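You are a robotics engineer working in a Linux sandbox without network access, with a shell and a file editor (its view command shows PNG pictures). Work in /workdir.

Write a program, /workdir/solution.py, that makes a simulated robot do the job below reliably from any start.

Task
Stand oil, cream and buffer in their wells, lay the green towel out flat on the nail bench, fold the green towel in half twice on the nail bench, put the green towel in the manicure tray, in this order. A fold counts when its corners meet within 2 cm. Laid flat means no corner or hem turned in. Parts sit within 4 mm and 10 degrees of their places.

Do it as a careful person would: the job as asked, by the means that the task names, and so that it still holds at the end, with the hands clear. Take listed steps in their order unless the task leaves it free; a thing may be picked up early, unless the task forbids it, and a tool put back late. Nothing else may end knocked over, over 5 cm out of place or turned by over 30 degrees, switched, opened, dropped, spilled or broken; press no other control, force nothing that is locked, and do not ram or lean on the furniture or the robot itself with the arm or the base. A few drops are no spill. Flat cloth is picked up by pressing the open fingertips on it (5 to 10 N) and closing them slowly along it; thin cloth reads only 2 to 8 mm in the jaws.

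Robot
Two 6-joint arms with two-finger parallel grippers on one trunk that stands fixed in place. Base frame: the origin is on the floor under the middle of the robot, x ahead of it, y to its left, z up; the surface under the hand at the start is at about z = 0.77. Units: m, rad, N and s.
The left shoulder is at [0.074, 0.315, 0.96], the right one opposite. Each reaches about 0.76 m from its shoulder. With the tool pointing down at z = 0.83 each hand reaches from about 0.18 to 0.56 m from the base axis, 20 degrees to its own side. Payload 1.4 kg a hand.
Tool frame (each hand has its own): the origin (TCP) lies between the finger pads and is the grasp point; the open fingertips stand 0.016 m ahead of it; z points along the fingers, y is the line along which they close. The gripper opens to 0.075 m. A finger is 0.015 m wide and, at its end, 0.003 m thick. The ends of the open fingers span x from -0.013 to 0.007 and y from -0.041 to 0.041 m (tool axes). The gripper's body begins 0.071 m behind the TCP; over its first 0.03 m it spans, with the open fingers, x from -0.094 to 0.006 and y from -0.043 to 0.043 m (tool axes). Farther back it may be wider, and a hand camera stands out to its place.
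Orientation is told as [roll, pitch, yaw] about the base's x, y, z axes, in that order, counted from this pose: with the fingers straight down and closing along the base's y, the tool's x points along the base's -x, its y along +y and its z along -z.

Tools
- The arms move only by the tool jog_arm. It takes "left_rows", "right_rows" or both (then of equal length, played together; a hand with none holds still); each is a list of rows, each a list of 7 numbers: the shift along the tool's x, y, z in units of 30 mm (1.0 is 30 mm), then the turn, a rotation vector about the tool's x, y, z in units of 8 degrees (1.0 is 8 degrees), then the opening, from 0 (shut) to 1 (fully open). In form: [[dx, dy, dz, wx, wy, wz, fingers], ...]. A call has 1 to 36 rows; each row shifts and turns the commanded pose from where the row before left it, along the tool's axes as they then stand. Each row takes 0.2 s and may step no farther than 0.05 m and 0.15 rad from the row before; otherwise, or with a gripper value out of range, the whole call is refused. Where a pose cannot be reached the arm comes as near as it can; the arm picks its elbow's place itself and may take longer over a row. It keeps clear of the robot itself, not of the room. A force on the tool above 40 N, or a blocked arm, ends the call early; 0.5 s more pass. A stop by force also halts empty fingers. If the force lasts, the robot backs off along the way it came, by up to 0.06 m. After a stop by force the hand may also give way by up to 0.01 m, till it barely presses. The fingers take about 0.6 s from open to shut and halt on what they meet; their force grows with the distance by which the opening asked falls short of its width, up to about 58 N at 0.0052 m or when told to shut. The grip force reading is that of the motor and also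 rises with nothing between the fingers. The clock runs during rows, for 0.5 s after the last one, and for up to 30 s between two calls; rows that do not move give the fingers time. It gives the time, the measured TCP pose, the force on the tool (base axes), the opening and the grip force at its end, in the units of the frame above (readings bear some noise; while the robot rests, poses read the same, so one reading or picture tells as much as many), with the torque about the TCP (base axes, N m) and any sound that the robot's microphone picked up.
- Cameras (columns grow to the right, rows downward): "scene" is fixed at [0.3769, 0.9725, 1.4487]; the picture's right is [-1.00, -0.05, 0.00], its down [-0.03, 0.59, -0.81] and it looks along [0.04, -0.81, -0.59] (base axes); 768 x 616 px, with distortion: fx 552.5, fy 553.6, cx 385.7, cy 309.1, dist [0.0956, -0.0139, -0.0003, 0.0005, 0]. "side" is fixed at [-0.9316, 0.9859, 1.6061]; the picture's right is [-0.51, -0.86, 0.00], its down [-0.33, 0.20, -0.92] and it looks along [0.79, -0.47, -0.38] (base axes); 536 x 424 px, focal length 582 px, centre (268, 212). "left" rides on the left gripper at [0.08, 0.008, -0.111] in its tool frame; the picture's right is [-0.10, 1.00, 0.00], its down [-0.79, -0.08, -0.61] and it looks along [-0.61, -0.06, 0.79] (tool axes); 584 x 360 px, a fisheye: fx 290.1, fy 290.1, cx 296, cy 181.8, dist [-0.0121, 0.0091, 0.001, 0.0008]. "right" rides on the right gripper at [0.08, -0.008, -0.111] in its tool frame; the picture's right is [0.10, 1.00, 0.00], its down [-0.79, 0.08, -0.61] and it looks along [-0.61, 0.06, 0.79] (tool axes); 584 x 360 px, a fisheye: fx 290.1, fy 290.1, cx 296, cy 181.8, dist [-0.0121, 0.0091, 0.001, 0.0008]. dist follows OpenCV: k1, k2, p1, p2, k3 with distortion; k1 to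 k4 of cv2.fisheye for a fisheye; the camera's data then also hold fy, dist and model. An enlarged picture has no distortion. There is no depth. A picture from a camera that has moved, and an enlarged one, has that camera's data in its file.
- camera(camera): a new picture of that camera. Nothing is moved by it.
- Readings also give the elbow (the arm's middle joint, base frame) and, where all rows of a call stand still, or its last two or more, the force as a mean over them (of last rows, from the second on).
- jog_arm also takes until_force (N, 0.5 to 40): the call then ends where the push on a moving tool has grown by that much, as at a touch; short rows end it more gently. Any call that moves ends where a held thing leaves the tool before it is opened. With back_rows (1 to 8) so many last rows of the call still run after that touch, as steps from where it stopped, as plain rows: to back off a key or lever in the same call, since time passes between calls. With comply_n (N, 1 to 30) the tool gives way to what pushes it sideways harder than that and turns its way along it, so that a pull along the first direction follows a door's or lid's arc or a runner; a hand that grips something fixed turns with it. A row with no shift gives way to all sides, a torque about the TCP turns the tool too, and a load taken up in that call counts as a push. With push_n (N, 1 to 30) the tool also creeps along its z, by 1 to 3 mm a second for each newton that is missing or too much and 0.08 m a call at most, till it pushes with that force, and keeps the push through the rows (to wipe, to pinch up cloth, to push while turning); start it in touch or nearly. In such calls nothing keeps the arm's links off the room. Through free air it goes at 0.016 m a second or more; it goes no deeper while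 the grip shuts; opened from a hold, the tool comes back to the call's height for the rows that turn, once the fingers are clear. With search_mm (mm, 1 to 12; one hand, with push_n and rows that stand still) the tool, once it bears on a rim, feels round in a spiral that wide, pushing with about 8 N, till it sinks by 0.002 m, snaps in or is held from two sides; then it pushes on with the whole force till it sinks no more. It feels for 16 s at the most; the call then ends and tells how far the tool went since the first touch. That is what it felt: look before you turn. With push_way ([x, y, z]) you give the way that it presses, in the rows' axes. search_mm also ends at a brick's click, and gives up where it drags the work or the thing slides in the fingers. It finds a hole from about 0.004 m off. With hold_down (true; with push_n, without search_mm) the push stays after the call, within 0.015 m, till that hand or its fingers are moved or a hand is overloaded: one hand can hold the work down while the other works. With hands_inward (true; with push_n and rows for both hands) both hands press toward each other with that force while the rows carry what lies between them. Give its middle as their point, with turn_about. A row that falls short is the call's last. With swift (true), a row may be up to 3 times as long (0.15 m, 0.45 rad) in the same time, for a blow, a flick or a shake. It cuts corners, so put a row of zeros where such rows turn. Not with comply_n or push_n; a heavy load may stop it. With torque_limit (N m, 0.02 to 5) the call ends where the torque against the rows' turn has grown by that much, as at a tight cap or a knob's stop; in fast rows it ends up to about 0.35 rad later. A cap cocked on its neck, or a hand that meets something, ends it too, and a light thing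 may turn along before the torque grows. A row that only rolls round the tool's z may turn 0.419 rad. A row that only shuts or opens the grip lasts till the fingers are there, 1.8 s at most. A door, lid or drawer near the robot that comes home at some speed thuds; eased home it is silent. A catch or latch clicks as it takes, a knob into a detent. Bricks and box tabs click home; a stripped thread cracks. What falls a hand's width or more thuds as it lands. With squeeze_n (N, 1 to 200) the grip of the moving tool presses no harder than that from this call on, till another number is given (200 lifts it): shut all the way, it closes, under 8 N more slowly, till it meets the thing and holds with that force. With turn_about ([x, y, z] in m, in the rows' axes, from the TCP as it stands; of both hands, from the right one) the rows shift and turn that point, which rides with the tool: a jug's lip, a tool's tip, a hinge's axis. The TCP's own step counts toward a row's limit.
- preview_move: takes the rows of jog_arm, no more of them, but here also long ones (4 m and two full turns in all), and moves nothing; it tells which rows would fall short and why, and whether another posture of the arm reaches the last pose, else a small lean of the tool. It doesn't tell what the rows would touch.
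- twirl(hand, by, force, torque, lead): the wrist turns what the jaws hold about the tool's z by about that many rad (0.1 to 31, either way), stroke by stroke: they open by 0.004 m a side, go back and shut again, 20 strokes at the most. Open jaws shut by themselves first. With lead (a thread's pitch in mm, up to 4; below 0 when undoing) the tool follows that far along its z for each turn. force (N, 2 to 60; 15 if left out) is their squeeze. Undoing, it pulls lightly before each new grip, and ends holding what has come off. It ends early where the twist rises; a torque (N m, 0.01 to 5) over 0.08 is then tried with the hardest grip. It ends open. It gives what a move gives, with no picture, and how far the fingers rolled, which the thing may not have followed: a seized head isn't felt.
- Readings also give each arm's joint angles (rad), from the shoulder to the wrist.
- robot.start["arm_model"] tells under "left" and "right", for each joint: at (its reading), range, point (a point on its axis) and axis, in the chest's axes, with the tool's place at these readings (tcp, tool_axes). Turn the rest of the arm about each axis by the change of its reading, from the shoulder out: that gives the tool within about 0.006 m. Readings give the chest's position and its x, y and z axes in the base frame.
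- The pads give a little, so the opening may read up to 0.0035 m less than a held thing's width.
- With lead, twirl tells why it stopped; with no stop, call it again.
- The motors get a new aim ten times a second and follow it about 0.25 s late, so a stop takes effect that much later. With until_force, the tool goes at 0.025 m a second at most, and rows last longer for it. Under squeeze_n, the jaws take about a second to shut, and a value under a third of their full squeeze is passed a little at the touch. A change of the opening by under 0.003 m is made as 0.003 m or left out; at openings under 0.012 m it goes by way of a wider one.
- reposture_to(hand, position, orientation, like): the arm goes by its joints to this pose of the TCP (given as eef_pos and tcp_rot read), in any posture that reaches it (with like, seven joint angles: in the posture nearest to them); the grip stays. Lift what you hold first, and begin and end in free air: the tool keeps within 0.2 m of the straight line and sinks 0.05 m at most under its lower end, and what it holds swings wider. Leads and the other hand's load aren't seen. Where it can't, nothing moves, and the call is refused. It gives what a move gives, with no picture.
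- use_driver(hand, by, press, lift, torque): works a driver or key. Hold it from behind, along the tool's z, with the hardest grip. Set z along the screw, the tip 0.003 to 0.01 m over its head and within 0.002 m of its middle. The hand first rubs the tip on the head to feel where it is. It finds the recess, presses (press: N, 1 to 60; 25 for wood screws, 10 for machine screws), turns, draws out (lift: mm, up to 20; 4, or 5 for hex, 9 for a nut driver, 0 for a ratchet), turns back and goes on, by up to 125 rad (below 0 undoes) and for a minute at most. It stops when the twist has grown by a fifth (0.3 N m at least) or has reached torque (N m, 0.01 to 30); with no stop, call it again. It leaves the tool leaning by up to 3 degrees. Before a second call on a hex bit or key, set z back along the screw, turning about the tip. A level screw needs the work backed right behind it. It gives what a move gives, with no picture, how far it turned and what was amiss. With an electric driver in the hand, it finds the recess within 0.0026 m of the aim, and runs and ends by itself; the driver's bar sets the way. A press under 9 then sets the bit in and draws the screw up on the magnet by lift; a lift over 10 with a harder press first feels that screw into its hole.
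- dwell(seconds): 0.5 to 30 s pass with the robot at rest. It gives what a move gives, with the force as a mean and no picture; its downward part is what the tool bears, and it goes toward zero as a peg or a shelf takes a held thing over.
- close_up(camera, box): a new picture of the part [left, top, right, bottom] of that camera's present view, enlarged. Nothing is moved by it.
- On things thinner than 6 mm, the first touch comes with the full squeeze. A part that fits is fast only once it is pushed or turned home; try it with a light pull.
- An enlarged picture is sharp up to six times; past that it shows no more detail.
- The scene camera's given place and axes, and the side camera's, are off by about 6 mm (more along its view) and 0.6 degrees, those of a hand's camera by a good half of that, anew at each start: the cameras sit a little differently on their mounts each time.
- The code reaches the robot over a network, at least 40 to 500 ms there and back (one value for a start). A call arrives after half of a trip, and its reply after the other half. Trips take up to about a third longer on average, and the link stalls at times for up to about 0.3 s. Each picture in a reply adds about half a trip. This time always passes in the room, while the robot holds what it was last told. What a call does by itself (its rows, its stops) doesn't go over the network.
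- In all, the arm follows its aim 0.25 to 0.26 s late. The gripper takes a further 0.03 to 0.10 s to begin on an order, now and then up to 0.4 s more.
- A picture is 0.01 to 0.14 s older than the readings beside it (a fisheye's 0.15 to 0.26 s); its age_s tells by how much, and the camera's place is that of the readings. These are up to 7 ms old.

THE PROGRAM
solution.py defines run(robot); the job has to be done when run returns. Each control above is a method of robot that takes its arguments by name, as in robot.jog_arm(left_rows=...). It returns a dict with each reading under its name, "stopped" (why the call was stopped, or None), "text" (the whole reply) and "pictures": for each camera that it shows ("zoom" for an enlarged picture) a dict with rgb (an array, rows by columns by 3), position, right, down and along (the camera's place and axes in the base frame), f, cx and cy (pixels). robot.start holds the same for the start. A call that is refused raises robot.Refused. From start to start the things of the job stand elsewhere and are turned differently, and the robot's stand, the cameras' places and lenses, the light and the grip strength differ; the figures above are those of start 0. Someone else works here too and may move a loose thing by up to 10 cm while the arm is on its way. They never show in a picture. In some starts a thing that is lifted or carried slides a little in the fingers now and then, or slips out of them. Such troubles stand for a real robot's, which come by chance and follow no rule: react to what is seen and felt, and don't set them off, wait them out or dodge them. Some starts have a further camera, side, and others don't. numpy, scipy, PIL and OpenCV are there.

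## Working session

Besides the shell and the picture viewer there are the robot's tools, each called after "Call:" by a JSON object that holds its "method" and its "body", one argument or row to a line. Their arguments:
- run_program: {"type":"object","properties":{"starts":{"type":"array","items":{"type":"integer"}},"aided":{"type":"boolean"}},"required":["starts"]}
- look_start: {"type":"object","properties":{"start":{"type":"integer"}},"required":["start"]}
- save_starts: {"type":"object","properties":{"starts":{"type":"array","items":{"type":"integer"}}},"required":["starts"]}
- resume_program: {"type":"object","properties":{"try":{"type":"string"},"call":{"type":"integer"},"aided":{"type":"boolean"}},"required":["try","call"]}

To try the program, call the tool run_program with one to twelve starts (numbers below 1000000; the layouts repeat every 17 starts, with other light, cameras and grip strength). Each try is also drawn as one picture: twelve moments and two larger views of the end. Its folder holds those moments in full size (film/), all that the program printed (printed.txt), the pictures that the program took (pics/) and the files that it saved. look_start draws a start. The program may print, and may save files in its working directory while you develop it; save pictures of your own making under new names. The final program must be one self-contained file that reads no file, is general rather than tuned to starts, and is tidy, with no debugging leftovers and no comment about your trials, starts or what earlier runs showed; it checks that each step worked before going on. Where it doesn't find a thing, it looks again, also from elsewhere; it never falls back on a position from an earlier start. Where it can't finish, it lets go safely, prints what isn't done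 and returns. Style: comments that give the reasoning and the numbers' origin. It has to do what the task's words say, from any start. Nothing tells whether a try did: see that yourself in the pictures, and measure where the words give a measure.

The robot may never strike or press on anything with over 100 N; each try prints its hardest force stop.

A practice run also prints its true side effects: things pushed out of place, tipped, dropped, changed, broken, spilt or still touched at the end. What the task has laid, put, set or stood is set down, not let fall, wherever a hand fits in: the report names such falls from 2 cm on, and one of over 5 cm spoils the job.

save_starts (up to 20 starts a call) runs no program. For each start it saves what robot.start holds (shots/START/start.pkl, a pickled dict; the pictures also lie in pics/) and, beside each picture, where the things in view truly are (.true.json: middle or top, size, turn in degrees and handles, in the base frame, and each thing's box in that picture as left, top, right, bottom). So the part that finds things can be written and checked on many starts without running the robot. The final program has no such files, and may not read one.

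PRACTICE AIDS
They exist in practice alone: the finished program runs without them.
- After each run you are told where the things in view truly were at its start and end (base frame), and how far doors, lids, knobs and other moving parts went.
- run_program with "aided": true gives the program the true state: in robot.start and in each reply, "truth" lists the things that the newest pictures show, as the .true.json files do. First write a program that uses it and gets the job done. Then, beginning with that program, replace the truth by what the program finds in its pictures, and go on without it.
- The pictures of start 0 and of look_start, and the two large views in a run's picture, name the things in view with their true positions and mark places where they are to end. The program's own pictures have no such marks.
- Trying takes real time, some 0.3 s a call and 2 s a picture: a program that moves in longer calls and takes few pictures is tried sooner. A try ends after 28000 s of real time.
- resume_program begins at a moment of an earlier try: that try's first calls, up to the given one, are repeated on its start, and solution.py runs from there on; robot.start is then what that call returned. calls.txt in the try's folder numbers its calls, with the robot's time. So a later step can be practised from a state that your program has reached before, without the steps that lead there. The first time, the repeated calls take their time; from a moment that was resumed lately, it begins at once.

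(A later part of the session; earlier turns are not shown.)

```bash
cd /workdir && cat src/a_head.py src/c_rig.py src/h_cloth.py
```

```text
"""Stand oil, cream and buffer in their wells; lay the green towel flat, fold it twice, put it in the tray."""
import copy
import itertools

import cv2
import numpy as np
from scipy import ndimage
from scipy.optimize import least_squares
from scipy.spatial.transform import Rotation

BENCH_Z = 0.77      # the task's height of the bench; the calibration makes it exact
UP = np.array([0.0, 0.0, 1.0])
DOWN = np.diag([-1.0, 1.0, -1.0])   # the tool's axes at roll = pitch = yaw = 0
TIP = np.array([0.0, 0.0, 0.016])   # the fingertips, in the tool's axes
HANDS = ("left", "right")


class Trouble(Exception):
    """A step cannot be completed."""


class Lost(Trouble):
    """A thing is not where it should be, or no longer in the fingers: the step has to start afresh."""


def unit(v):
    v = np.asarray(v, float)
    return v / (np.linalg.norm(v, axis=-1, keepdims=True) + 1e-12)


def wrap(angle, period=2 * np.pi):
    return (angle + period / 2) % period - period / 2


def rot_x(a):
    c, s = np.cos(a), np.sin(a)
    return np.array([[1, 0, 0], [0, c, -s], [0, s, c]])


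def rot_y(a):
    c, s = np.cos(a), np.sin(a)
    return np.array([[c, 0, s], [0, 1, 0], [-s, 0, c]])


def rot_z(a):
    c, s = np.cos(a), np.sin(a)
    return np.array([[c, -s, 0], [s, c, 0], [0, 0, 1]])


def rot_vec(w):
    return Rotation.from_rotvec(w).as_matrix()


def vec_of(R):
    return Rotation.from_matrix(R).as_rotvec()


def aim(yaw=0.0, lean=0.0, roll=0.0):
    """Tool axes: rolled about the fingers' own line, leant away from the camera's side, then yawed."""
    return rot_z(yaw) @ rot_y(-lean) @ rot_z(roll) @ DOWN


def at(xy, z):
    return np.array([xy[0], xy[1], z], float)


def heading(v):
    return np.arctan2(v[1], v[0])


def way(angle):
    return np.array([np.cos(angle), np.sin(angle)])


def dist(a, b):
    return float(np.linalg.norm(np.asarray(a, float) - np.asarray(b, float)))


class Rig:
    """Both arms and the cameras, in true base coordinates."""

    ROW_TIME = 0.2

    def __init__(self, robot):
        self.robot = robot
        self.left, self.right = self.arms = [Arm(name, robot.start) for name in HANDS]
        self.scene_turn, self.scene_shift = np.zeros(3), np.zeros(3)
        self.scene_frame = View(robot.start["pictures"]["scene"])
        self.reply = robot.start

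    def other(self, arm):
        return self.right if arm is self.left else self.left

    def take(self, reply):
        self.reply = reply
        for arm in self.arms:
            arm.read(reply)

    def play(self, commands, grips=None, **options):
        """Send joint commands, one per row. Returns None, or why the call ended early."""
        count = max(len(c) for c in commands.values())
        plan = {arm: [arm.command] + list(c) + [c[-1]] * (count - len(c)) for arm, c in commands.items()}
        rows = {arm: [] for arm in plan}
        ends = []
        for k in range(count):
            # A row may be 0.05 m and 0.15 rad long; both hands' rows are split alike to stay in step.
            whole = [arm.row(qs[k], qs[k + 1], 0) for arm, qs in plan.items()]
            parts = int(max(max(np.linalg.norm(r[:3]) * 0.03 / 0.047, np.linalg.norm(r[3:6]) * 8 / 8.2)
                            for r in whole)) + 1
            for part in range(parts):
                ends.append({arm: qs[k] + (qs[k + 1] - qs[k]) * (part + 1) / parts for arm, qs in plan.items()})
                for arm, qs in plan.items():
                    grip = grips[arm][k] if grips and arm in grips else arm.grip
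                    rows[arm].append(arm.row(qs[k] + (qs[k + 1] - qs[k]) * part / parts, ends[-1][arm], grip))
        for first in range(0, len(ends), 36):
            last = min(first + 36, len(ends))
            self.take(self.robot.jog_arm(**{arm.name + "_rows": r[first:last] for arm, r in rows.items()}, **options))
            short = [value for key, value in self.reply.items() if "out of reach" in key]
            for arm in plan:
                arm.command, arm.grip = ends[last - 1][arm], rows[arm][last - 1][6]
            if self.reply["stopped"] or short:
                # The robot has put the command back to about where the tool is.
                for arm in plan:
                    arm.command = arm.q + arm.SAG
                log("stopped:", self.reply["stopped"] or short)
                return self.reply["stopped"] or short[0]
        return None

    def follow(self, paths, rest=1, free=True, **options):
        """Run paths of joint angles, one set per row, with the lead that cancels friction."""
        commands = {arm: arm.lead(list(path) + [path[-1]] * rest) for arm, path in paths.items()}
        before = {arm: arm.q for arm in paths}
        stopped = self.play(commands, **options)
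        if free and not stopped:
            for arm, path in paths.items():
                # A joint that ended in a clear move rests one play behind its command. That tells where the
                # command really is, which stops and pushes change without saying by how much.
                step = path[-1] - ([before[arm]] + list(path))[max(len(path) - 3, 0)]
                likely = arm.q + arm.SAG + np.sign(step) * arm.PLAY
                arm.command = arm.command + 0.6 * (abs(step) > 0.02) * (likely - arm.command)
                arm.sides = np.clip((arm.command - arm.q - arm.SAG) / arm.PLAY, -1, 1)
        return stopped

    def move(self, goals, speed=0.2, joints=False, **options):
        """Move to a pose (position, axes), or through a list of poses, for each arm in goals, in step."""
        goals = {arm: [arm.pose()] + (goal if isinstance(goal, list) else [goal]) for arm, goal in goals.items()}
        legs = max(len(g) for g in goals.values()) - 1
        goals = {arm: g + [g[-1]] * (legs + 1 - len(g)) for arm, g in goals.items()}
        lengths = [max(max(dist(g[k][0], g[k + 1][0]), 0.3 * np.linalg.norm(vec_of(g[k][1].T @ g[k + 1][1])))
                       for g in goals.values()) + 1e-6 for k in range(legs)]
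        marks = np.r_[0, np.cumsum(lengths)]
        count = int(np.ceil(marks[-1] / (speed * self.ROW_TIME)))
        paths = {arm: [] for arm in goals}
        for s in np.interp(np.linspace(0, marks[-1], count + 1)[1:], marks, np.arange(legs + 1)):
            k = min(int(s), legs - 1)
            for arm, g in goals.items():
                (p0, R0), (p1, R1), t = g[k], g[k + 1], s - k
                if joints:
                    q = (1 - t) * arm.solve(p0, R0) + t * arm.solve(p1, R1)
                else:
                    q = arm.solve((1 - t) * np.asarray(p0) + t * np.asarray(p1), R0 @ rot_vec(t * vec_of(R0.T @ R1)))
                over = arm.trespass(q)
                if over > 0:
                    p, R = arm.pose(q)
                    q = arm.solve(p - [over, 0, 0], R)
                paths[arm].append(q)
        for arm, path in paths.items():
            beyond = max(np.abs(arm.limited(q) - q).max() for q in path)
            if beyond > 0.06:
                raise Lost("a pose is out of the %s arm's reach" % arm.name)
            paths[arm] = [arm.limited(q) for q in path]
        return self.follow(paths, **options)

    def settle(self, goals, within=0.002, tries=4):
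        """Repeat small corrections until each tool is within this distance of its goal; a degree counts as 1 mm."""
        for _ in range(tries):
            off = {arm: (p, R) for arm, (p, R) in goals.items()
                   if max(dist(arm.pose()[0], p), 0.057 * np.linalg.norm(vec_of(arm.pose()[1].T @ R))) > within}
            if not off or self.move(off, speed=0.1):
                return

    def inch(self, arm, steps):
        """Urge some joints on by a few mrad and let the others rest. Joints stick and slip, so this has to be repeated."""
        sides = np.sign(steps)
        self.play({arm: [arm.command + 0.6 * arm.PLAY * (sides - arm.sides) + steps] * 2})
        arm.sides = sides

    def fingers(self, openings, rows=1, **options):
        """Set the fingers (1 is fully open) over so many rows, without moving."""
        return self.play({arm: [arm.command] * rows for arm in openings},
                         {arm: np.linspace(arm.grip, to, rows + 1)[1:] for arm, to in openings.items()}, **options)

    def park(self, *arms):
        """Swing the arms out to the sides, behind the bench's front edge, where they hide nothing."""
        goals = {}
        for arm in arms or self.arms:
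            goal = np.array([0.2, 0.53 * arm.side, 1.02]), aim(0.9 * arm.side, 0.25)
            if dist(arm.pose()[0], goal[0]) > 0.03:
                goals[arm] = goal
        if goals:
            self.travel(goals)

    def travel(self, goals, height=0.94, **options):
        """Go to far poses by way of a height that clears everything on the bench in front of the mirror."""
        paths = {}
        for arm, (p1, R1) in goals.items():
            p0, R0 = arm.pose()
            paths[arm] = [self.raised(arm, p0, R0, height), self.raised(arm, p1, R1, height), (p1, R1)]
        return self.move(paths, joints=True, speed=0.22, **options)

    @staticmethod
    def raised(arm, p, R, height):
        """The pose lifted to a height; leant outward and drawn in as far as the arm needs to get there."""
        if p[2] >= height:
            return p, R
        out = at(unit((p - arm.chain.base)[:2]), 0)
        for more in np.linspace(0, 1, 21):
            for back in np.linspace(0, 0.1 * more, 3):
                pose = at(p, height) - back * out, rot_vec(more * np.cross(out, UP)) @ R
                if arm.room(*pose) > 0:
                    return pose
        return p, R

    def look(self, arm=None, at_points=None):
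        """A picture from an arm's camera or the scene camera, enlarged to these points if some are given."""
        name = arm.name if arm else "scene"
        if at_points is None:
            picture = self.robot.camera(camera=name)["pictures"][name]
        else:
            frame = self.placed(self.scene_frame.copy(), None) if arm is None else self.hand_frame(arm)
            uv, size = frame.project(at_points), np.array(frame.rgb.shape[1::-1])
            low, high = np.clip(uv.min(0), 0, size - 60), np.clip(uv.max(0), 60, size)
            box = [int(low[0]), int(low[1]), int(high[0]), int(high[1])]
            picture = self.robot.close_up(camera=name, box=box)["pictures"]["zoom"]
        return self.placed(View(picture), arm)

    def hand_frame(self, arm):
        """The view that the arm's camera has now, without taking a picture."""
        start = self.robot.start
        view = View(start["pictures"][arm.name])
        p, R = Arm(arm.name, start).reading
        view.p, view.R = arm.reading[0] + arm.reading[1] @ R.T @ (view.p - p), arm.reading[1] @ R.T @ view.R
        return self.placed(view, arm)

    def placed(self, view, arm):
        """Put a picture's camera where the calibration says it truly is."""
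        view.arm = arm
        if arm is None:
            view.given = view.p, view.R
        else:
            p, R = arm.reading
            view.q, view.given = arm.q, (R.T @ (view.p - p), R.T @ view.R)
        view.p, view.R = self.camera_pose(view)
        view.hands = [(a.pose(), a.gap) for a in self.arms]
        return view

    def camera_pose(self, view):
        p, R = view.given
        if view.arm is None:
            return p + self.scene_shift, rot_vec(self.scene_turn) @ R
        tcp, axes = view.arm.pose(view.q)
        return tcp + axes @ (p + view.arm.mount_shift), axes @ rot_vec(view.arm.mount_turn) @ R



# -------------------------------------------------------------------------------------- seeing the towel

LONG, SHORT = 0.40, 0.27    # the towel's sides, measured in pictures of it lying flat
CLOTH_Z = BENCH_Z + 0.003   # the top of one layer


def greenness(view):
    """Above zero on the towel. Its green exceeds its red by 6 to 25 %; on wood, white and grey it does not."""
    r, g, b = np.moveaxis(blurred(view.rgb, 0.8), -1, 0)
    return np.minimum((g - r) / (g + r + 20), (g - b) / (g + b + 20) + 0.02) - 0.02


def left_of(v):
    return np.stack([-np.asarray(v)[..., 1], np.asarray(v)[..., 0]], -1)


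def turn_between(a, b):
    """The angle by which the direction b lies to the left of a."""
    return np.arctan2(np.sum(left_of(a) * b, -1), np.sum(np.asarray(a) * b, -1))


class Cloth:
    """The towel's outline from above, as far as some pictures show it."""

    plan = Plan((0.12, -0.72), (0.9, 0.66), 0.0015)
    PITCH = 0.002   # the spacing of the points on the rim

    def __init__(self, views, z=CLOTH_Z):
        # Each spot is taken from the nearest camera that sees it.
        nearest, green = np.full(self.plan.shape, np.inf), np.full(self.plan.shape, np.nan)
        for view in views:
            image = self.plan.draw(view, np.where(view.hidden(), np.float32("nan"), greenness(view)), z, np.nan)
            away = np.where(np.isnan(image), np.inf, np.linalg.norm(self.plan.xy - view.p[:2], axis=-1))
            green, nearest = np.where(away < nearest, image, green), np.minimum(away, nearest)
        self.views, self.z = views, z
        self.unseen = ndimage.binary_dilation(np.isnan(green), iterations=2)
        green = ndimage.binary_opening(green > 0, iterations=1)
        # A finger may cut the towel in two in the picture, so pieces count as one across narrow hidden strips.
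        near = ndimage.distance_transform_edt(~green) < 0.03 / self.plan.step
        labels, count = ndimage.label(green | (near & self.unseen))
        sizes = np.bincount(labels[green], minlength=count + 1)
        self.mask = ndimage.binary_fill_holes(green & (labels == np.argmax(sizes)))
        self.area = self.mask.sum() * self.plan.step ** 2
        self.inside = ndimage.distance_transform_edt(self.mask) * self.plan.step
        bare = ndimage.binary_dilation(~self.mask & ~self.unseen, iterations=2)
        self.outline = self.plan.xy[self.mask & bare & (self.inside < 1.1 * self.plan.step)]

    def extreme(self, direction, near=None, within=1.0):
        """The outline's farthest point in a direction, of those within some distance of a place."""
        points = self.outline
        if near is not None:
            points = points[np.linalg.norm(points - near, axis=1) < within]
        if len(points) < 20:
            raise Lost("the towel is not where it was expected")
        reach = points @ unit(direction)
        return points[reach > reach.max() - 0.001].mean(0)

    def border(self, xy, direction, band):
        """Where the towel ends on a line from a place on it, from the outline within a band on either side of it."""
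        along, aside = ((self.outline - xy) @ np.c_[direction, left_of(direction)]).T
        ends = along[(abs(aside) < band) & (along > 0.012)]
        if len(ends) < 5:
            raise Lost("the towel is not where it was expected")
        return xy + direction * np.median(ends)

    def centre(self, xy, direction, band):
        """The middle between the towel's two borders on a line."""
        return (self.border(xy, direction, band) + self.border(xy, -direction, band)) / 2

    def rectangle(self):
        """The corners of the least rectangle round the towel: near left, near right, far right, far left."""
        if len(self.outline) < 20:
            raise Lost("the towel is not in sight")
        box = cv2.boxPoints(cv2.minAreaRect((self.outline * 1000).astype(np.float32))) / 1000
        box = box[np.argsort([heading(c - box.mean(0)) for c in box])]
        return np.roll(box, -np.argmax(box @ [-1, 1]), axis=0)

    def box_corner(self, about, outward, ahead):
        """Where the towel ends in two directions at right angles, close to a corner that lies about there."""
        about = self.extreme(outward + ahead, about, 0.04)
        own = (self.outline - about) @ np.c_[outward, ahead]
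        return about + np.percentile(own[np.linalg.norm(own, axis=1) < 0.045], 93, axis=0) @ [outward, ahead]

    def rims(self):
        """The stretches of the outline that are in plain sight, as evenly spaced points with the towel on their left."""
        unsure = ndimage.binary_dilation(self.unseen, iterations=1)
        for contour in cv2.findContours(self.mask.astype(np.uint8), cv2.RETR_EXTERNAL, cv2.CHAIN_APPROX_NONE)[0]:
            cells = contour[:, 0, ::-1]
            seen = ~unsure[tuple(cells.T)]
            # A rim that is seen all round is gone round twice, so that no corner falls on its ends.
            order = np.tile(np.arange(len(cells)), 2) if seen.all() else np.roll(np.arange(len(cells)), -np.argmin(seen))
            labels, count = ndimage.label(seen[order])
            for label in range(1, count + 1):
                points = ndimage.gaussian_filter1d(self.plan.place(cells[order[labels == label]]), 1.0, axis=0)
                marks = np.r_[0, np.cumsum(np.linalg.norm(np.diff(points, axis=0), axis=1))]
                steps = np.arange(0, marks[-1], self.PITCH)
                yield np.c_[np.interp(steps, marks, points[:, 0]), np.interp(steps, marks, points[:, 1])]

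    @staticmethod
    def bends(rim, reach):
        """How far a rim turns left at each point, between its stretches from 6 mm to so many points either side."""
        k = np.arange(reach, len(rim) - reach)
        turns = np.zeros(len(rim))
        turns[k] = turn_between(rim[k - 3] - rim[k - reach], rim[k + reach] - rim[k + 3])
        return turns

    def free_corners(self):
        """The corners that lie free, with straight hems at about a right angle: place, way it points, and both rims."""
        found = []
        for rim in self.rims():
            sharp, wide = self.bends(rim, 7), self.bends(rim, 22)
            for k in np.flatnonzero((sharp == ndimage.maximum_filter1d(sharp, 21)) & (abs(wide - np.pi / 2) < 0.4)):
                legs = rim[k::-1], rim[k:]
                bulge = max(abs((leg[3:23] - leg[3]) @ left_of(unit(leg[22] - leg[3]))).max() for leg in legs)
                if sharp[k] > 0.8 and bulge < 0.004:
                    found.append((rim[k], -unit(sum(unit(leg[22] - leg[3]) for leg in legs)), legs))
        return found

    def line_strength(self, start, direction):
        """How plainly a hem's shadow runs on across the towel from a place, within 15 degrees of a direction."""
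        best = 0.0
        for view in self.views:
            shade = np.where(view.hidden(), np.float32("nan"), np.log(blurred(view.rgb, 0.7).sum(-1) + 30))
            for turn in np.radians(np.arange(-15, 16, 3)):
                along = way(heading(direction) + turn)
                xy = start + np.arange(0.012, 0.055, 0.002)[:, None, None] * along \
                    + np.arange(-0.008, 0.0081, 0.001)[:, None] * left_of(along)
                strip = sample(shade, view.project(np.dstack([xy, np.full(xy.shape[:2], self.z + 0.004)])), np.nan)
                strip = strip[np.isfinite(strip).all(1) & (self.plan.value(self.mask, xy) > 0.5).all(1)]
                if len(strip) > 6:
                    best = max(best, abs(np.median(strip[:, 3:] - strip[:, :-3], axis=0)).max())
        return best

    def uncovered(self, leg, sign, length):
        """Whether the hem that a rim starts along lies on top for so far; sign is 1 if the towel is on its left.

        Where two flaps cross, the outline has a notch, and the upper one's hem is seen to run on.
        """
        leg = leg[:int(length / self.PITCH)]
        turns = sign * self.bends(leg, 10)
        events = np.flatnonzero((abs(turns) > 0.45) & (abs(turns) == ndimage.maximum_filter1d(abs(turns), 15)))
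        if not len(events):
            return True
        k = events[0]
        if turns[k] > 0:
            return k * self.PITCH > 0.6 * length
        own, other = (self.line_strength(leg[k], leg[k + 2 * s] - leg[k + 10 * s]) for s in (-1, 1))
        log('  notch', mm(leg[k]), 'own %.3f other %.3f' % (own, other))
        return own > other

    def hem_toward(self, grip):
        """A free corner whose long hem runs to a hand that holds its other end, with the way it points; or None."""
        options = []
        for corner, pointing, legs in self.free_corners():
            length = dist(corner, grip)
            for leg, sign in zip(legs, (-1, 1)):
                # A short hem is 0.27 m at the most, and the diagonal lies 0.6 rad or more off both hems.
                turn = abs(turn_between(leg[22] - leg[3], grip - corner))
                if 0.28 < length < LONG and turn < 0.4 and self.uncovered(leg, sign, length - 0.1):
                    log('  hem?', mm(corner), mm(length), 'turn %.2f' % turn)
                    options.append((turn, corner, pointing))
        return min(options, key=lambda option: option[0])[1:] if options else None
```

```bash
cd /workdir && cat src/g_items.py; sed -n 1,75p src/e_tray.py; sed -n 75,116p src/f_cal.py
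```

```text
# ------------------------------------------------------------------------------------ oil, cream and buffer

def tint(view, colours):
    """An image that is above zero on these colours. Thresholds lie halfway to the tray's nearest other colour."""
    r, g, b = np.moveaxis(blurred(view.rgb, 0.8) + 8, -1, 0)
    images = {"pink": lambda: np.minimum((r - g) / (r + g) - 0.08, 1.5 * (b - g) / (b + g) + 0.02),
              "teal": lambda: 0.6 * (np.minimum(b, g) - r) / (np.minimum(b, g) + r) - 0.12,
              "amber": lambda: np.minimum((r - 1.55 * g) / (r + g + 60), (g - b) / (g + b) - 0.1),
              "white": lambda: np.minimum((b - r) / (b + r) + 0.14, 0.12 - abs(r - g) / (r + g))}
    image = np.max([images[colour]() for colour in colours.split()], 0)
    return np.where(view.hidden(surely=True), np.nan, 2 * np.clip(image, -0.3, 0.3)).astype(np.float32)


def prism(radius, low, high, sides=32):
    angles = (np.arange(sides) + 0.5) * 2 * np.pi / sides
    return np.array([at(radius * way(a), z) for a in angles for z in (low, high)])


def outline(view, points):
    """Places 2 mm apart on the outline of a convex shape, and the way into the shape at each, in the picture."""
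    uv = view.project(points)
    hull = cv2.convexHull(uv.astype(np.float32), returnPoints=False)[:, 0]
    places, inward = [], []
    for i, j in zip(hull, np.roll(hull, -1)):
        count = max(int(dist(points[i], points[j]) / 0.002), 1)
        places.extend(points[i] + ((np.arange(count) + 0.5) / count)[:, None] * (points[j] - points[i]))
        inward.extend([way(heading(uv[j] - uv[i]) + np.pi / 2)] * count)
    return np.array(places), np.array(inward)


class Item:
    """A thing that goes into a well. Its parts are convex shapes of known colours, measured in enlarged pictures."""

    def __init__(self, name, width, height, hold, parts, square=False):
        self.name, self.width, self.height, self.parts, self.square = name, width, height, parts, square
        self.hold = hold    # height of the TCP over the foot: the fingertips stay 5 mm or more above the well's rim
        self.foot, self.yaw = None, 0.0
        self.share = 0  #DEV

    def solid(self):
        if self.square:
            return Solid(self.foot, self.foot[2] + self.height, [self.width / 2] * 2, self.yaw)
        return Solid(self.foot, self.foot[2] + self.height, radius=self.width / 2)

    def search(self, views, tray, bench):
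        """The foot at which the parts cover most of their colours: in the tray, or on the bench round it."""
        xy = Plan((bench.edge, tray.p[1] - 0.26), (bench.edge + 0.32, tray.p[1] + 0.26), 0.004).xy.reshape(-1, 2)
        feet = np.c_[xy, tray.level(xy)][np.isfinite(tray.level(xy))]
        cover = 1.0
        for view, (colours, shape) in itertools.product(views, self.parts):
            # The colour has to fill the outline, and must end at it; a thing in front only weakens the first test.
            middle, image = shape.mean(0), np.clip(np.nan_to_num(tint(view, colours)) * 10, 0, 1)
            spokes = outline(view, tray.p + shape)[0][::3] - tray.p - middle
            core, inside, outside = (
                sample(image, view.project(feet[:, None] + middle + points)).mean(1)
                for points in (spokes / 2, spokes - 0.002 * unit(spokes), spokes + 0.004 * unit(spokes)))
            cover = cover * np.maximum(core / 2 + inside - 1.5 * outside, 0.05)
        return feet[np.argmax(cover)]

    def fit(self, views, foot, axes, loose=False, sunk=0.0):
        """Move the shape till its outline fits the pictures. Returns its foot, its axes and the share that fits.

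        It stays upright on its level unless it is loose, as in the fingers; so much of it may be sunk in a well.
        """
        pairs = [(k, view, tint(view, colours), np.maximum(shape, [-1, -1, sunk]))
                 for k, view in enumerate(views) for colours, shape in self.parts]
        # How far it may be off in shift and turn. Blur and shade also swell each outline a little, and shift it up,
        # down and in depth; sideways they act alike on both edges, so that direction is the one to trust.
        sizes = np.r_[0.01, 0.01, 0.004 * loose, [0.01 * loose] * 2, 0.3 * self.square,
                      [0.0007 * loose, 0.002 * loose] * len(views), [0.0002] * len(pairs)]
        x = np.zeros(len(sizes))
        placed = lambda x: (foot + (x * sizes)[:3], rot_vec((x * sizes)[3:6]) @ axes)
        for reach in (6, 4, 2, 1.2):    # mm
            p, R = placed(x)
            matches = []
            for k, view, image, shape in pairs:
                pixel = 1000 * dist(view.p, p) / view.f[0]
                places, inward = outline(view, p + shape @ R.T)
                edge, weight = match_edges(image, view.project(places), inward, max(reach / pixel, 2))
                matches.append((k, view, (places - p) @ R, edge, inward * pixel, weight))
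            weights, scale = np.concatenate([match[-1] for match in matches]), 0.25 * reach + 0.1

            def misses(x):
                (p, R), (shifts, swells) = placed(x), np.split((x * sizes)[6:], [2 * len(views)])
                return np.concatenate([
                    np.sum((view.project(p + shifts[2 * k] * UP + shifts[2 * k + 1] * unit(p - view.p) + own @ R.T) - edge)
                           * inward, 1) - 1000 * swell for (k, view, own, edge, inward, _), swell in zip(matches, swells)])

            robust = lambda r: np.sign(r) * scale * np.sqrt(np.log1p((r / scale) ** 2))
            x = least_squares(lambda x: np.r_[weights * robust(misses(x)), x], x, max_nfev=15).x
        self.swell = (x * sizes)[6:]  #DEV
        return placed(x) + (np.mean((weights > 0.3) & (abs(misses(x)) < 0.8)),)

    def cover(self, views, foot, axes, sunk):
        """The share of its least visible part that shows the part's colours, in the picture that shows it best."""
        shares = np.zeros((len(self.parts), len(views)))
        for (i, (colours, shape)), (k, view) in itertools.product(enumerate(self.parts), enumerate(views)):
            mask = np.zeros(view.rgb.shape[:2], np.uint8)
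            uv = view.project(foot + np.maximum(shape, [-1, -1, sunk]) @ axes.T)
            cv2.fillConvexPoly(mask, cv2.convexHull(uv.astype(np.int32)), 1)
            shares[i, k] = np.sum(tint(view, colours)[mask > 0] > 0) / max(mask.sum(), 1)
        return shares.max(1).min()

    def locate(self, views, tray, bench, near=None):
        """Find the item standing upright in some pictures, near a place or anywhere. Returns whether it was found."""
        guesses = [(near, 0.0)] if near is not None else [(tray.well(self.name), Tray.DEPTH), (None, 0.0)]
        yaws = self.yaw + np.radians([0, 30, 60] if self.square else [0])
        for guess, sunk in guesses:
            guess = self.search(views, tray, bench) if guess is None else guess
            # The item's colours cover half of its outline or more; those of an empty well a fifth at the most.
            if self.cover(views, guess, rot_z(self.yaw), sunk) < 0.25:
                continue
            fits = [self.fit(views, guess, rot_z(yaw), sunk=sunk) for yaw in yaws]
            foot, axes, share = max(fits, key=lambda fit: fit[2])
            self.share = share, self.cover(views, foot, axes, sunk)  #DEV
            # A well leaves it less than a millimetre, so what fits farther off than the cameras err is not in it.
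            placed = dist(foot, guess) < 0.006 and share > 0.15 if sunk else share > 0.24
            if placed and self.cover(views, foot, axes, sunk) > 0.35:
                self.foot, self.yaw = (guess if sunk else foot), heading(axes[:, 0])
                return True
        return False


def items():
    return [Item("oil", 0.030, 0.082, 0.038, [("amber", prism(0.015, 0.001, 0.047)),
                                              ("white", prism(0.0063, 0.066, 0.08, 12))]),
            Item("cream", 0.047, 0.046, 0.037, [("teal", prism(0.0228, 0.035, 0.0457)),
                                                ("white teal", prism(0.023, 0.0015, 0.0455))]),
            Item("buffer", 0.025, 0.090, 0.05, [("pink", prism(0.0172, 0.0003, 0.0897, 4))], square=True)]


class Stander:
    """Stands the items in their wells, with the left hand."""

    SPARE = 0.024   # how much wider than an item the fingers are opened

    def __init__(self, rig, tray, bench):
        self.rig, self.arm, self.tray, self.bench, self.items = rig, rig.left, tray, bench, items()

    def seated(self, item):
        return dist(item.foot, self.tray.well(item.name)) < 0.004

    def survey(self):
        """Find the tray and the items. One may hide another, so the scene camera and the hand's work together."""
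        missing = self.items
        for dy, yaw in ((0.0, 0.0), (-0.1, 0.7), (0.1, -0.5)):
            self.tray, view = track_tray(self.rig, self.tray)
            views = [view]
            try:
                self.rig.travel({self.arm: self.arm.view_of(self.tray.p[:2] + [-0.03, dy], yaw)}, rest=2)
                views.append(self.look(self.arm))
            except Lost:
                pass    # out of reach: the scene camera has to do alone
            missing = [item for item in missing if not item.locate(views, self.tray, self.bench)]
            log('survey', [(i.name, np.round(i.share, 2), off_item(i)) for i in self.items])
            if not missing:
                return
        raise Trouble("the %s is nowhere to be seen standing" % missing[0].name)

    def look(self, arm, at_points=None):
        """A picture whose camera is placed by the tray's edges in it, which is finer than the arm's readings."""
        view = self.rig.look(arm, at_points)
        fitted = copy.copy(view)
        count = search_camera(fitted, self.tray, 0.02 if arm else 0.004, 0.004)[0]
        log('  look', arm and arm.name, count, mm(view.on_level(fitted.project(self.tray.p), Tray.TOP) - self.tray.p))
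        return fitted if count >= 40 else view

    @staticmethod
    def pose(item, foot, yaw, lean, back=0.0):
        """The tool's pose on an item, or drawn back from it along a line from which the camera sees all of it."""
        return foot + item.hold * UP - back * aim(yaw, lean / 2)[:, 2], aim(yaw, lean)

    def plan(self, item):
        """The lean, the yaws for taking and setting, and the lift, that keep the hand clearest of the other items."""
        arm, well = self.arm, self.tray.well(item.name)
        others = [other.solid() for other in self.items if other is not item]
        options = []
        for lean in np.radians(np.arange(0, 56, 5)):
            ends = []
            for foot, faces in ((item.foot, item.yaw), (well, self.tray.yaw)):
                yaws = wrap(faces + np.arange(4) * np.pi / 2) if item.square else np.radians(np.arange(-70, 71, 10))
                found = []
                for yaw in yaws:
                    poses = [self.pose(item, foot, yaw, lean, back) for back in (0, 0.03, 0.09)]
                    if min(arm.room(*pose) for pose in poses) > 0.02:
                        clear = min(clearance(hand_points(*pose, item.width + self.SPARE), others) for pose in poses)
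                        # More than 18 mm of room gains nothing; then the straighter wrist wins.
                        found.append((min(clear, 0.018) - 0.004 * abs(wrap(yaw - arm.outward(foot))), yaw))
                ends.append(max(found, default=(-1.0, 0.0)))
            options.append((min(ends)[0] + 0.2 * max(ends)[0] - 0.006 * lean, lean, ends[0][1], ends[1][1]))
        score, lean, take, put = max(options)
        if score < 0:
            raise Lost("the hand has no room round the %s" % item.name)
        # Carried low, a thing that slips has not far to fall; 2 cm over the rims it clears them even if it slides.
        for lift in Tray.DEPTH + np.array([0.02, 0.035, 0.05, 0.07, 0.09]):
            stops = [(item.foot + t * (well - item.foot) + lift * UP, take + t * (put - take)) for t in np.linspace(0, 1, 12)]
            points = [np.vstack([hand_points(*self.pose(item, foot, yaw, lean), item.width), foot + prism(0.6 * item.width, 0, 0)])
                      for foot, yaw in stops[1:-1]]
            if clearance(np.vstack(points), others) > 0.01:
                break
        log('plan', item.name, 'score', mm(score), np.round(np.degrees([lean, take, put])), 'lift', mm(lift))
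        return lean, take, put, lift

    def hold_at(self, foot, axes):
        """Note where the item in the fingers is, in the tool's axes."""
        p, R = self.arm.pose()
        self.held = R.T @ (foot - p), R.T @ axes

    def held_place(self):
        p, R = self.arm.pose()
        return p + R @ self.held[0], R @ self.held[1]

    def holding(self, foot, yaw):
        """The tool's pose that brings the held item upright to this place."""
        R = rot_z(yaw) @ self.held[1].T
        return foot - R @ self.held[0], R

    def stand(self, item):
        """One attempt at bringing an item from where it stands into its well."""
        rig, arm = self.rig, self.arm
        lean, take, put, lift = self.plan(item)
        foot, well = item.foot, self.tray.well(item.name)
        pose = lambda back=0.0: {arm: self.pose(item, foot, take, lean, back)}
        arm.grip = min((item.width + self.SPARE) / 0.075, 1.0)
        rig.travel(pose(0.09), rest=2)
        # Someone may have moved it while the arm was on its way.
        if not any(item.locate([rig.look(*eye)], self.tray, self.bench, foot) and dist(item.foot, foot) < 0.006
                   for eye in ((arm,), (None, self.tray.box(0.07, 0.1)))):
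            raise Lost("the %s is not where it was" % item.name)
        log(' again', np.round(item.share, 2), mm(item.foot - foot), off_item(item))
        rig.move(pose(0.02), speed=0.12)
        rig.settle(pose(), 0.002)
        rig.fingers({arm: 0.0}, squeeze_n=40)
        try:
            # The fingers centre the item between them; across them it stays where it stood.
            p, R = arm.pose()
            self.hold_at(foot + R[:, 1] * np.dot(p - item.hold * UP - foot, R[:, 1]), rot_z(take))
            self.taken = self.held[1]
            self.check(item)
            stopped = any(rig.move({arm: self.holding(place + lift * UP, yaw)}, speed=0.1)
                          for place, yaw in ((foot, take), (well, put)))
            self.check(item)
            if stopped or not self.insert(item, put):
                # On the rim it would topple, so it goes back to where it stood.
                rig.move({arm: [self.holding(at(self.held_place()[0], well[2] + lift), put),
                                self.holding(foot + lift * UP, take), self.holding(foot, take)]}, speed=0.1)
        finally:
            rig.fingers({arm: min((item.width + self.SPARE) / 0.075, 1.0)}, rows=3, squeeze_n=200)
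            p, R = arm.pose()
            rig.move({arm: (p - 0.09 * aim(arm.yaw(), lean / 2)[:, 2], R)}, speed=0.1)

    def check(self, item):
        if abs(self.arm.gap - item.width) > 0.006:
            raise Lost("the %s is not in the fingers" % item.name)

    def sight(self, item):
        """See where the held item is: the hand's camera fixes it across the fingers, the scene camera along them."""
        views = [self.look(self.arm), self.look(None, self.tray.box(0.01, 0.08))]
        foot, axes, share = None, None, 0.0
        for slide in (0, 0.008, 0.016, 0.024):  # if it does not fit well, it may have slid down between the fingers
            fit = item.fit(views, self.held_place()[0] - slide * UP, self.arm.pose()[1] @ self.taken, loose=True)
            if foot is None or fit[2] > share + 0.05:
                foot, axes, share = fit
            if share > (0.45 if item.square else 0.28):
                break
        log(' sight', round(share, 2), slide, 'moved', mm(foot - self.held_place()[0]), np.round(np.degrees(vec_of(axes @ self.held_place()[1].T)), 1), 'at', mm(foot - self.tray.well(item.name)), 'true', true_foot(item) is not None and mm(true_foot(item) - foot), keep_sight(item, views, *self.held_place(), self.tray))
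        if share > 0.15:
            self.hold_at(foot, axes)

    def line_up(self, goal):
        """Bring the held foot just above a place, on the arc by which the shoulder alone would lower it there."""
        arm = self.arm
        for _ in range(14):
            foot, J = self.held_place()[0], arm.chain.jacobian(arm.q + arm.offset)[:, :3]
            levers = J[:3] + np.cross(J[3:].T, foot - arm.pose()[0]).T
            steps = np.linalg.solve(levers, goal - foot)
            # Turret and elbow set where the arc meets the rim's level; the shoulder only keeps 4 mm above it.
            across = np.linalg.norm(levers - np.outer(levers[:, 1], levers[2] / levers[2, 1]), axis=0)
            steps[1] += 0.004 / levers[2, 1]
            far = abs(steps) * [across[0], abs(levers[2, 1]), across[2]] > [0.0003, 0.002, 0.0004]
            if not far.any():
                break
            self.rig.inch(arm, np.r_[far * (0.5 * steps + 0.15 * arm.PLAY[:3] * np.sign(steps)), 0, 0, 0])
        log('  lined', _, mm(steps * [across[0], abs(levers[2, 1]), across[2]]))

    def insert(self, item, yaw):
        """Lower the held item into its well, which leaves it less than a millimetre all round."""
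        rig, arm, well = self.rig, self.arm, self.tray.well(item.name)
        depth = lambda: Tray.TOP - self.held_place()[0][2]
        # Should it land on the rim, it is lifted and tried a millimetre aside. Sliding would drag the tray along.
        for attempt, aside in enumerate([(0, 0), (0, 0), (1, 0), (-1, 0), (0, 0), (0, 1), (0, -1), (2, 0), (-2, 0)]):
            if attempt in (0, 1, 4):
                self.sight(item)
            if attempt == 0 or np.linalg.norm(vec_of(self.held_place()[1] @ rot_z(-yaw))) > 0.035:
                rig.settle({arm: self.holding(well + (Tray.DEPTH + 0.006) * UP, yaw)}, 0.0012, 3)
            self.line_up(well + at(0.001 * np.array(aside), Tray.DEPTH - 0.0005))
            stalls = 0
            while depth() < 0.004 and stalls < 2:
                before = depth()
                rig.inch(arm, np.array([0, 0.011, 0, 0, 0, 0]))
                self.check(item)
                stalls += (1 if before > -0.002 else 0.5) * (depth() < before + 0.001)
            log(' probe', aside, mm(self.held_place()[0] - well), np.round(np.degrees(vec_of(self.held_place()[1] @ rot_z(-yaw))), 1), arm.force)
            p, R = arm.pose()
            if depth() > 0.004:
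                rig.move({arm: (p - (Tray.DEPTH - depth()) * UP, R)}, speed=0.03, free=False)
                log(' bottom', mm(self.held_place()[0] - well), arm.force)
                if depth() > 0.008:
                    return True
            rig.move({arm: (at(p, p[2] + depth() + 0.006), R)}, speed=0.05)
        return False

    def run(self):
        self.survey()
        for item in self.items:
            for _ in range(5):
                if self.seated(item):
                    break
                try:
                    self.stand(item)
                except Lost as lost:
                    print("Trying again, as", lost)
                self.survey()
            if not self.seated(item):
                raise Trouble("the %s does not stand in its well" % item.name)

# ----------------------------------------------------------------------------------------------- tray

class Tray:
    """The manicure tray: its place, and the edges of its top face, measured in enlarged pictures.

    Its own x runs along the row of wells, its y from the open part to the wells; z = 0 is the top face.
    """

    TOP, FLOOR = BENCH_Z + 0.022, BENCH_Z + 0.006
    DEPTH = TOP - FLOOR
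    HALF = np.array([0.136, 0.138])
    MIRROR = 0.158      # so far beyond the tray's middle the room is free of the mirror behind it
    OPEN_MIDDLE, OPEN_HALF = np.array([0.0, -0.030]), np.array([0.130, 0.102])
    WELLS = {"oil": (-0.085, 0.105), "cream": (0.0, 0.105), "buffer": (0.085, 0.105)}
    WELL_HALF = {"oil": 0.0157, "cream": 0.0237, "buffer": 0.0132}

    def __init__(self, xy, yaw):
        self.p, self.yaw = at(xy, self.TOP), yaw
        self.R = rot_z(yaw)

    def to_base(self, own):
        own = np.asarray(own, float)
        return self.p + (at(own, 0) if own.shape == (2,) else own) @ self.R.T

    def to_own(self, xy):
        return (np.asarray(xy)[..., :2] - self.p[:2]) @ self.R[:2, :2]

    def box(self, margin, height=0.0):
        return self.to_base([[sx * (self.HALF[0] + margin), sy * (self.HALF[1] + margin), z]
                             for sx in (-1, 1) for sy in (-1, 1) for z in (0, height)])

    def well(self, name):
        return at(self.to_base(self.WELLS[name]), self.FLOOR)

    def level(self, xy):
        """The height at which a thing would stand at these places: NaN on the rims, where nothing can."""
        own = self.to_own(xy)
        block = (abs(own[:, 0]) < self.HALF[0]) & (abs(own[:, 1] - 0.105) < 0.025)
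        return np.select([np.all(abs(own - self.OPEN_MIDDLE) < self.OPEN_HALF - 0.008, 1), block,
                          np.any(abs(own) > self.HALF + 0.008, 1)], [self.FLOOR, self.TOP, BENCH_Z], np.nan)

    def solids(self):
        """The three rims and the block with the wells."""
        (x, y), back = self.HALF, self.OPEN_MIDDLE[1] + self.OPEN_HALF[1]
        parts = [((x - 0.003, 0), (0.003, y)), ((0.003 - x, 0), (0.003, y)), ((0, 0.003 - y), (x, 0.003)),
                 ((0, (back + y) / 2), (x, (y - back) / 2))]
        return [Solid(self.to_base(middle), self.TOP, half, self.yaw) for middle, half in parts]

    @classmethod
    def edges(cls):
        """Points on the top face's edges, and at each the direction into the face."""
        points, inward = [], []

        def rectangle(middle, half, sign, step):
            for axis, end in itertools.product((0, 1), (-1, 1)):
                normal = np.eye(2)[axis] * end
                for s in np.arange(-half[1 - axis] + step, half[1 - axis] - step / 2, step):
                    points.append(np.asarray(middle) + normal * half[axis] + np.eye(2)[1 - axis] * s)
                    inward.append(sign * normal)

        rectangle((0, 0), cls.HALF, -1, 0.005)
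        rectangle(cls.OPEN_MIDDLE, cls.OPEN_HALF, 1, 0.005)
        rectangle(cls.WELLS["buffer"], [cls.WELL_HALF["buffer"]] * 2, 1, 0.002)
        for name in ("oil", "cream"):
            for angle in np.arange(0, 2 * np.pi, 0.002 / cls.WELL_HALF[name]):
                points.append(cls.WELLS[name] + cls.WELL_HALF[name] * way(angle))
                inward.append(way(angle))
        return tuple(np.c_[np.array(a), np.zeros(len(a))] for a in (points, inward))


TRAY_EDGE, TRAY_INWARD = Tray.edges()


def paleness(view, sigma):
        ends = given.on_level(view.project(tray.to_base([[-0.1, 0, 0], [0.1, 0, 0]])), Tray.TOP)
        now = Tray(ends.mean(0), heading(ends[1] - ends[0]))
        log(' tray', count, mm(now.p - tray.p), round(np.degrees(wrap(now.yaw - tray.yaw)), 2))
        if count >= 50 and np.abs(now.box(0) - tray.box(0)).max() < 0.002:
            return tray, view
        tray = now if count >= 50 else find_tray(rig)[0]
    raise Trouble("the manicure tray cannot be made out")


def calibrate(rig):
    """Calibrate arms and cameras on the tray. Returns the tray and the pictures taken on the way."""
    # Each hand looks from three sides, so that the errors of its joints can be told apart; further places stand
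    # by for pictures that do not fit. Given as x and y from the tray's middle, height, yaw and lean.
    stations = {rig.left: [(-0.04, 0.0, 0.97, 0, 12), (-0.04, -0.07, 0.96, 45, 15), (-0.08, -0.28, 0.95, 5, 15),
                           (-0.06, 0.04, 0.99, -25, 15), (-0.07, -0.14, 0.98, 25, 15)],
                rig.right: [(-0.03, -0.2, 0.96, 50, 15), (0.0, -0.22, 0.93, 15, 30), (-0.08, -0.3, 0.95, 75, 10),
                            (-0.06, -0.17, 0.98, 35, 20), (-0.05, -0.26, 0.97, 60, 20)]}
    for _ in range(3):
        tray, first = find_tray(rig)
        calibration, views = Calibration(rig, tray), [first]
        for arm in rig.arms:
            arm.fence = tray.p[:2] + [Tray.MIRROR, -0.25]   # until the mirror is seen: all that lies behind the tray
        rig.park()
        calibration.look(None, 0.015, 0.01)
        for arm, places in stations.items():
            fitted = 0
            for dx, dy, z, yaw, least in places:
                p, yaw = at(tray.p[:2] + [dx, dy], z), np.radians(yaw)
                lean = arm.least_lean(p, yaw, np.radians(least), np.radians(least + 40))
                if fitted < 3 and lean is not None:
                    rig.travel({arm: (p, aim(yaw, lean))}, rest=2)
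                    fitted += calibration.look(arm, *((0.06, 0.012) if fitted else (0.2, 0.03)))
            rig.park(arm)
        # The tray is the gauge, so it must have stood still: the scene camera has to agree with itself.
        views += [seen[0] for seen in calibration.seen]
        if calibration.look(None, 0.015, 0.01) and all(sum(v.arm is arm for v in views) >= 2 for arm in rig.arms):
            for view in views:
                view.p, view.R = rig.camera_pose(view)
            for arm in rig.arms:
                arm.fence[0] = calibration.tray.p[0] + Tray.MIRROR
            return calibration.tray, views
    raise Trouble("the cameras cannot be calibrated on the tray")
```

```bash
cd /workdir && for s in 52 64; do echo == $s; awk '/checkpoint flat0/{f=1} f' runs/038_start$s/log.txt | cut -c1-330; done
```

```text
== 52
 384.7 1492 #230 checkpoint flat0
 391.9 1504 #232  true 2.2 277.0
 391.9 1504 #232  free [array([611.9,  98.7]), array([336.4,  97. ])]
 391.9 1504 #232  centre left [-3.6 -0. ] inset 35.2 width 279.0
 391.9 1506 #233  true -1.4 273.1
 391.9 1506 #233  free [array([ 339. , -304.1]), array([ 613.4, -307.3])]
 391.9 1506 #233  centre right [-2.2 -0. ] inset 34.3 width 273.8
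 399.0 1522 #238  press left [ 3.8 -2.4  3.2] [ 8.3 -5.8  8.3] lean 1 yaw -77 open 48
 399.0 1522 #238  press right [ 1.8 -1.4 -2. ] [-0.9 -1.2  9.4] lean 1 yaw -257 open 48
 402.2 1533 #239  shut left [ 1.7 -1.8  2.8] 4.1 
 402.2 1533 #239  shut right [ 4.7 -1.4 -2.2] 4.3 
 403.6 1539 #240  took [('left', np.float64(4.1)), ('right', np.float64(4.3))] [[591, -318, 8], [595, 99, 3], [369, 108, 3], [368, -308, 3]] open 0.87 top 0.820
 406.8 1551 #241  hangs [np.float64(4.1), np.float64(4.1)] [array([530.4,  26.9, 937.5]), array([ 528.4, -310.3,  936.3])] [23, 3] [[536, -349, 59], [544, 63, 49], [518, 73, 44], [529, -334, 50]] open 0.15 top 0.956
 410.2 1566 #242  down [array([344.4,  32.8, 780.5]), array([ 343.1, -308.5,  781.6])] [[449, -349, 16], [471, 67, 4], [461, 76, 3], [446, -340, 6]] open 0.49 top 0.801
 417.7 1597 #249 folded once [423.1 146.9] fill 0.91 pairs 03:[4, -10, 9] 12:[10, -10, 0] [[451, -348, 15], [483, 62, 3], [473, 72, 3], [447, -338, 6]] open 0.51 top 0.791
 426.7 1608 #252  start [489.1  74.2] [-424.1  -12.9   -3.6 -414.4] [-10.4  -4.8 -15.4 -15. ] lean 14
 433.4 1619 #257  press right [ 2.4 -0.7  0.5] [ 7.6  5.8 11.2] lean 15 yaw -3 open 70
 436.2 1629 #258  shut right [  4.  -18.1   3.3] 8.6 
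 437.4 1632 #259  took [('right', np.float64(8.1))] [[454, -328, 15], [483, 37, 41], [474, 32, 32], [450, -320, 6]] open 0.47 top 0.830
 440.6 1641 #260  mid 8.1 held [43.7 60.8] [[454, -328, 15], [457, -153, 86], [447, -158, 77], [450, -320, 6]] open 0.30 top 0.876
 440.6 1644 #261  goal [ 461.5 -333.7] [  4.9 179.7 174.1  12.6] [ -8.  -16.2 -25.9 -12.5]
 445.6 1666 #263  down 7.7 [-0.1  0.1 17.1] [[452, -334, 15], [453, -287, 40], [444, -279, 26], [448, -325, 6]] open 0.25 top 0.826
 447.2 1673 #264  open [[450, -336, 15], [452, -317, 57], [450, -302, 48], [447, -327, 6]] open 0.26 top 0.827 
 453.6 1690 #270 folded twice [215.9 150.3] fill 0.92 pairs 01:[-5, 2, -12] 02:[0, -14, -11] 03:[4, -8, 8] 12:[5, -16, 1] 13:[9, -10, 20] 23:[4, 6, 19] [[451, -336, 12], [456, -338, 24], [451, -322, 23], [447, -328, 4]] open 0.26 top 0.803
 453.6 1690 #270 checkpoint packet
 457.3 1697 #272  tray 354 [-0.1 -0.2  0. ] 0.0
 464.6 1713 #274  fold [ -1.3 -11.5] lean 13
 470.6 1730 #278  press left [-1.1  1.3 10.4] [0.5 0.8 9.3] lean 20 yaw -6 open 55
 473.4 1749 #279  shut left [ 10.6 -38.7  17.7] 9.0 
 474.8 1760 #280  took [('left', np.float64(9.0))] [[446, -352, 12], [450, -354, 24], [447, -337, 24], [443, -343, 4]] open 0.22 top 0.830
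 474.8 1760 #280  way in lean 0.23 [ 0.23 -0.27 -0.94] 15.6 77.9
 481.5 1796 #281  enters 8.8 [[564, 262, 18], [575, 271, 28], [570, 285, 28], [560, 266, 11]] open 0.23 top 0.851
 482.7 1801 #282  down [497.3 445.3 798.6] [[563, 264, 18], [575, 273, 28], [570, 287, 28], [559, 268, 11]] open 0.25 top 0.828
 489.3 1831 #289 folded twice [219.5 163.5] fill 0.91 pairs 01:[-12, -8, -10] 02:[-7, -22, -10] 03:[4, -4, 7] 12:[5, -14, 0] 13:[16, 4, 17] 23:[11, 18, 17] [[563, 265, 18], [575, 273, 28], [570, 287, 28], [559, 269, 11]] open 0.27 top 0.805
 489.3 1831 #289  beyond [-104.7 -116.5] [114.9  46.9]
 492.8 1836 #291  tray 343 [-0.  -0.2  0. ] -0.02
 495.8 1840 #293   look left 291 [-3.3  1.4  0. ]
 495.8 1844 #293 survey [('oil', array([0.46, 0.73]), [np.float64(-0.5), np.float64(0.2), np.float64(0.0)]), ('cream', array([0.61, 0.95]), [np.float64(-1.0), np.float64(-0.8), np.float64(0.0)]), ('buffer', array([0.82, 0.93]), [np.float64(-0.5), np.float64(-0.8), np.float64(0.0), np.float64(3.3)])]
 502.4 1850 #294 PRINT The job is done.
 502.4 1850 #294 end
== 64
 649.5 2119 #393 checkpoint flat0
 657.5 2130 #395  true -3.0 269.0
 657.5 2130 #395  free [array([665.9, 227.3]), array([396. , 223.6])]
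 657.5 2130 #395  centre left [3.7 0. ] inset 36.3 width 268.5
 657.5 2133 #396  true 0.3 270.0
 657.5 2133 #396  free [array([ 398.5, -178.6]), array([ 658.6, -177.8])]
 657.5 2133 #396  centre right [-0.8  0. ] inset 36.2 width 265.5
 665.9 2151 #401  press left [ 2.5  0.5 -1.7] [ 4.8 -1.1  8.6] lean 1 yaw -77 open 48
 665.9 2151 #401  press right [ 0.9 -0.9  0.4] [3.8 3.3 6. ] lean 0 yaw -258 open 48
 669.3 2167 #402  shut left [ 3.1  0.2 -2.3] 4.1 
 669.3 2167 #402  shut right [ 0.5 -2.   0. ] 4.2 
 670.9 2175 #403  took [('left', np.float64(4.1)), ('right', np.float64(4.2))] [[638, -187, 3], [636, 230, 3], [415, 237, 3], [417, -179, 7]] open 0.87 top 0.809
 674.9 2194 #404  hangs [np.float64(3.8), np.float64(4.2)] [array([574.2,  26.2, 914.6]), array([ 575.2, -310.1,  933.5])] [28, 10] [[553, -351, 66], [624, 44, 60], [567, 65, 24], [540, -334, 52]] open 0.14 top 0.952
 678.7 2212 #405  down [array([392.5,  34.3, 782.8]), array([ 391.3, -307.7,  780.6])] [[494, -359, 7], [513, 55, 9], [521, 64, 3], [503, -348, 3]] open 0.47 top 0.823
 691.5 2262 #412 folded once [427. 150.] fill 0.86 pairs 03:[-7, -11, 4] 12:[-7, -9, 6] [[500, -356, 7], [509, 59, 9], [516, 68, 3], [507, -345, 3]] open 0.51 top 0.792
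 702.3 2277 #415  start [514.8  63.8] [-420.    -5.1    4.3 -408.7] [ 6.5 -5.1  1.5 12.9] lean 20
 707.4 2284 #418  press right [ 0.9 -0.6  3.4] [ 5.5  7.1 10.8] lean 20 yaw -3 open 70
 710.9 2297 #419  shut right [  4.  -19.1   4.7] 8.5 
 712.2 2302 #420  took [('right', np.float64(8.3))] [[503, -346, 8], [507, 32, 43], [511, 36, 22], [511, -336, 3]] open 0.46 top 0.829
 715.6 2314 #421  mid 8.3 held [44.2 61.4] [[503, -346, 8], [489, -159, 92], [493, -155, 70], [511, -336, 3]] open 0.31 top 0.878
 715.6 2318 #422  goal [ 503.6 -350.3] [  4.3 190.3 194.5  14.6] [ -1.1 -24.3 -20.5   6.4]
 721.2 2335 #424  down 8.1 [ 2.   0.4 18.1] [[501, -351, 8], [496, -304, 43], [498, -283, 33], [510, -341, 3]] open 0.26 top 0.829
 723.0 2341 #425  open [[499, -354, 8], [493, -336, 57], [503, -334, 53], [507, -345, 3]] open 0.27 top 0.828 
 730.5 2357 #431 folded twice [213.9 145.3] fill 0.96 pairs 01:[2, 5, -11] 02:[-9, -3, -12] 03:[-8, -9, 5] 12:[-11, -8, -1] 13:[-10, -14, 16] 23:[1, -6, 17] [[500, -354, 8], [498, -359, 19], [509, -351, 20], [508, -345, 3]] open 0.27 top 0.807
 730.5 2357 #431 checkpoint packet
 734.6 2364 #433  tray 356 [0.1 0.  0. ] 0.0
 742.9 2378 #435  fold [-0.2 -2.1] lean 24
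 749.4 2388 #439  press left [ 7.1 -7.5 16.9] [ 0.6 -0.5  2.6] lean 31 yaw -7 open 55
 752.3 2403 #440  shut left [ 11.  -29.3  15.8] 7.1 
 753.9 2410 #441  took [('left', np.float64(7.1))] [[498, -357, 8], [497, -362, 20], [509, -349, 19], [507, -348, 3]] open 0.23 top 0.838
 753.9 2411 #441  way in lean 0.43 [ 0.41 -0.25 -0.88] 15.6 76.9
 760.4 2444 #442  enters 7.0 [[548, 268, 20], [539, 272, 27], [551, 288, 27], [555, 268, 12]] open 0.24 top 0.842
 762.0 2453 #443  down [489.2 467.3 798.1] [[548, 271, 16], [539, 278, 28], [549, 295, 27], [555, 271, 9]] open 0.24 top 0.820
 770.0 2489 #450 folded twice [226.9 146. ] fill 0.95 pairs 01:[9, -7, -12] 02:[-2, -24, -11] 03:[-7, 0, 7] 12:[-11, -17, 1] 13:[-16, 7, 19] 23:[-5, 24, 18] [[548, 271, 16], [539, 278, 28], [550, 295, 27], [555, 271, 9]] open 0.26 top 0.810
 770.0 2489 #450  beyond [-95.6 -99. ] [125.1  55.3]
 773.9 2495 #452  tray 343 [0.1 0.  0. ] -0.01
 777.9 2503 #454   look left 272 [-2.3  2.6  0. ]
 777.9 2507 #454 survey [('oil', array([0.38, 0.4 ]), [np.float64(0.0), np.float64(0.0), np.float64(0.0)]), ('cream', array([0.38, 0.93]), [np.float64(1.0), np.float64(-0.0), np.float64(0.0)]), ('buffer', array([0.52, 0.95]), [np.float64(1.0), np.float64(-0.0), np.float64(0.0), np.float64(1.2)])]
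 784.7 2515 #455 PRINT The job is done.
 784.7 2515 #455 end
```

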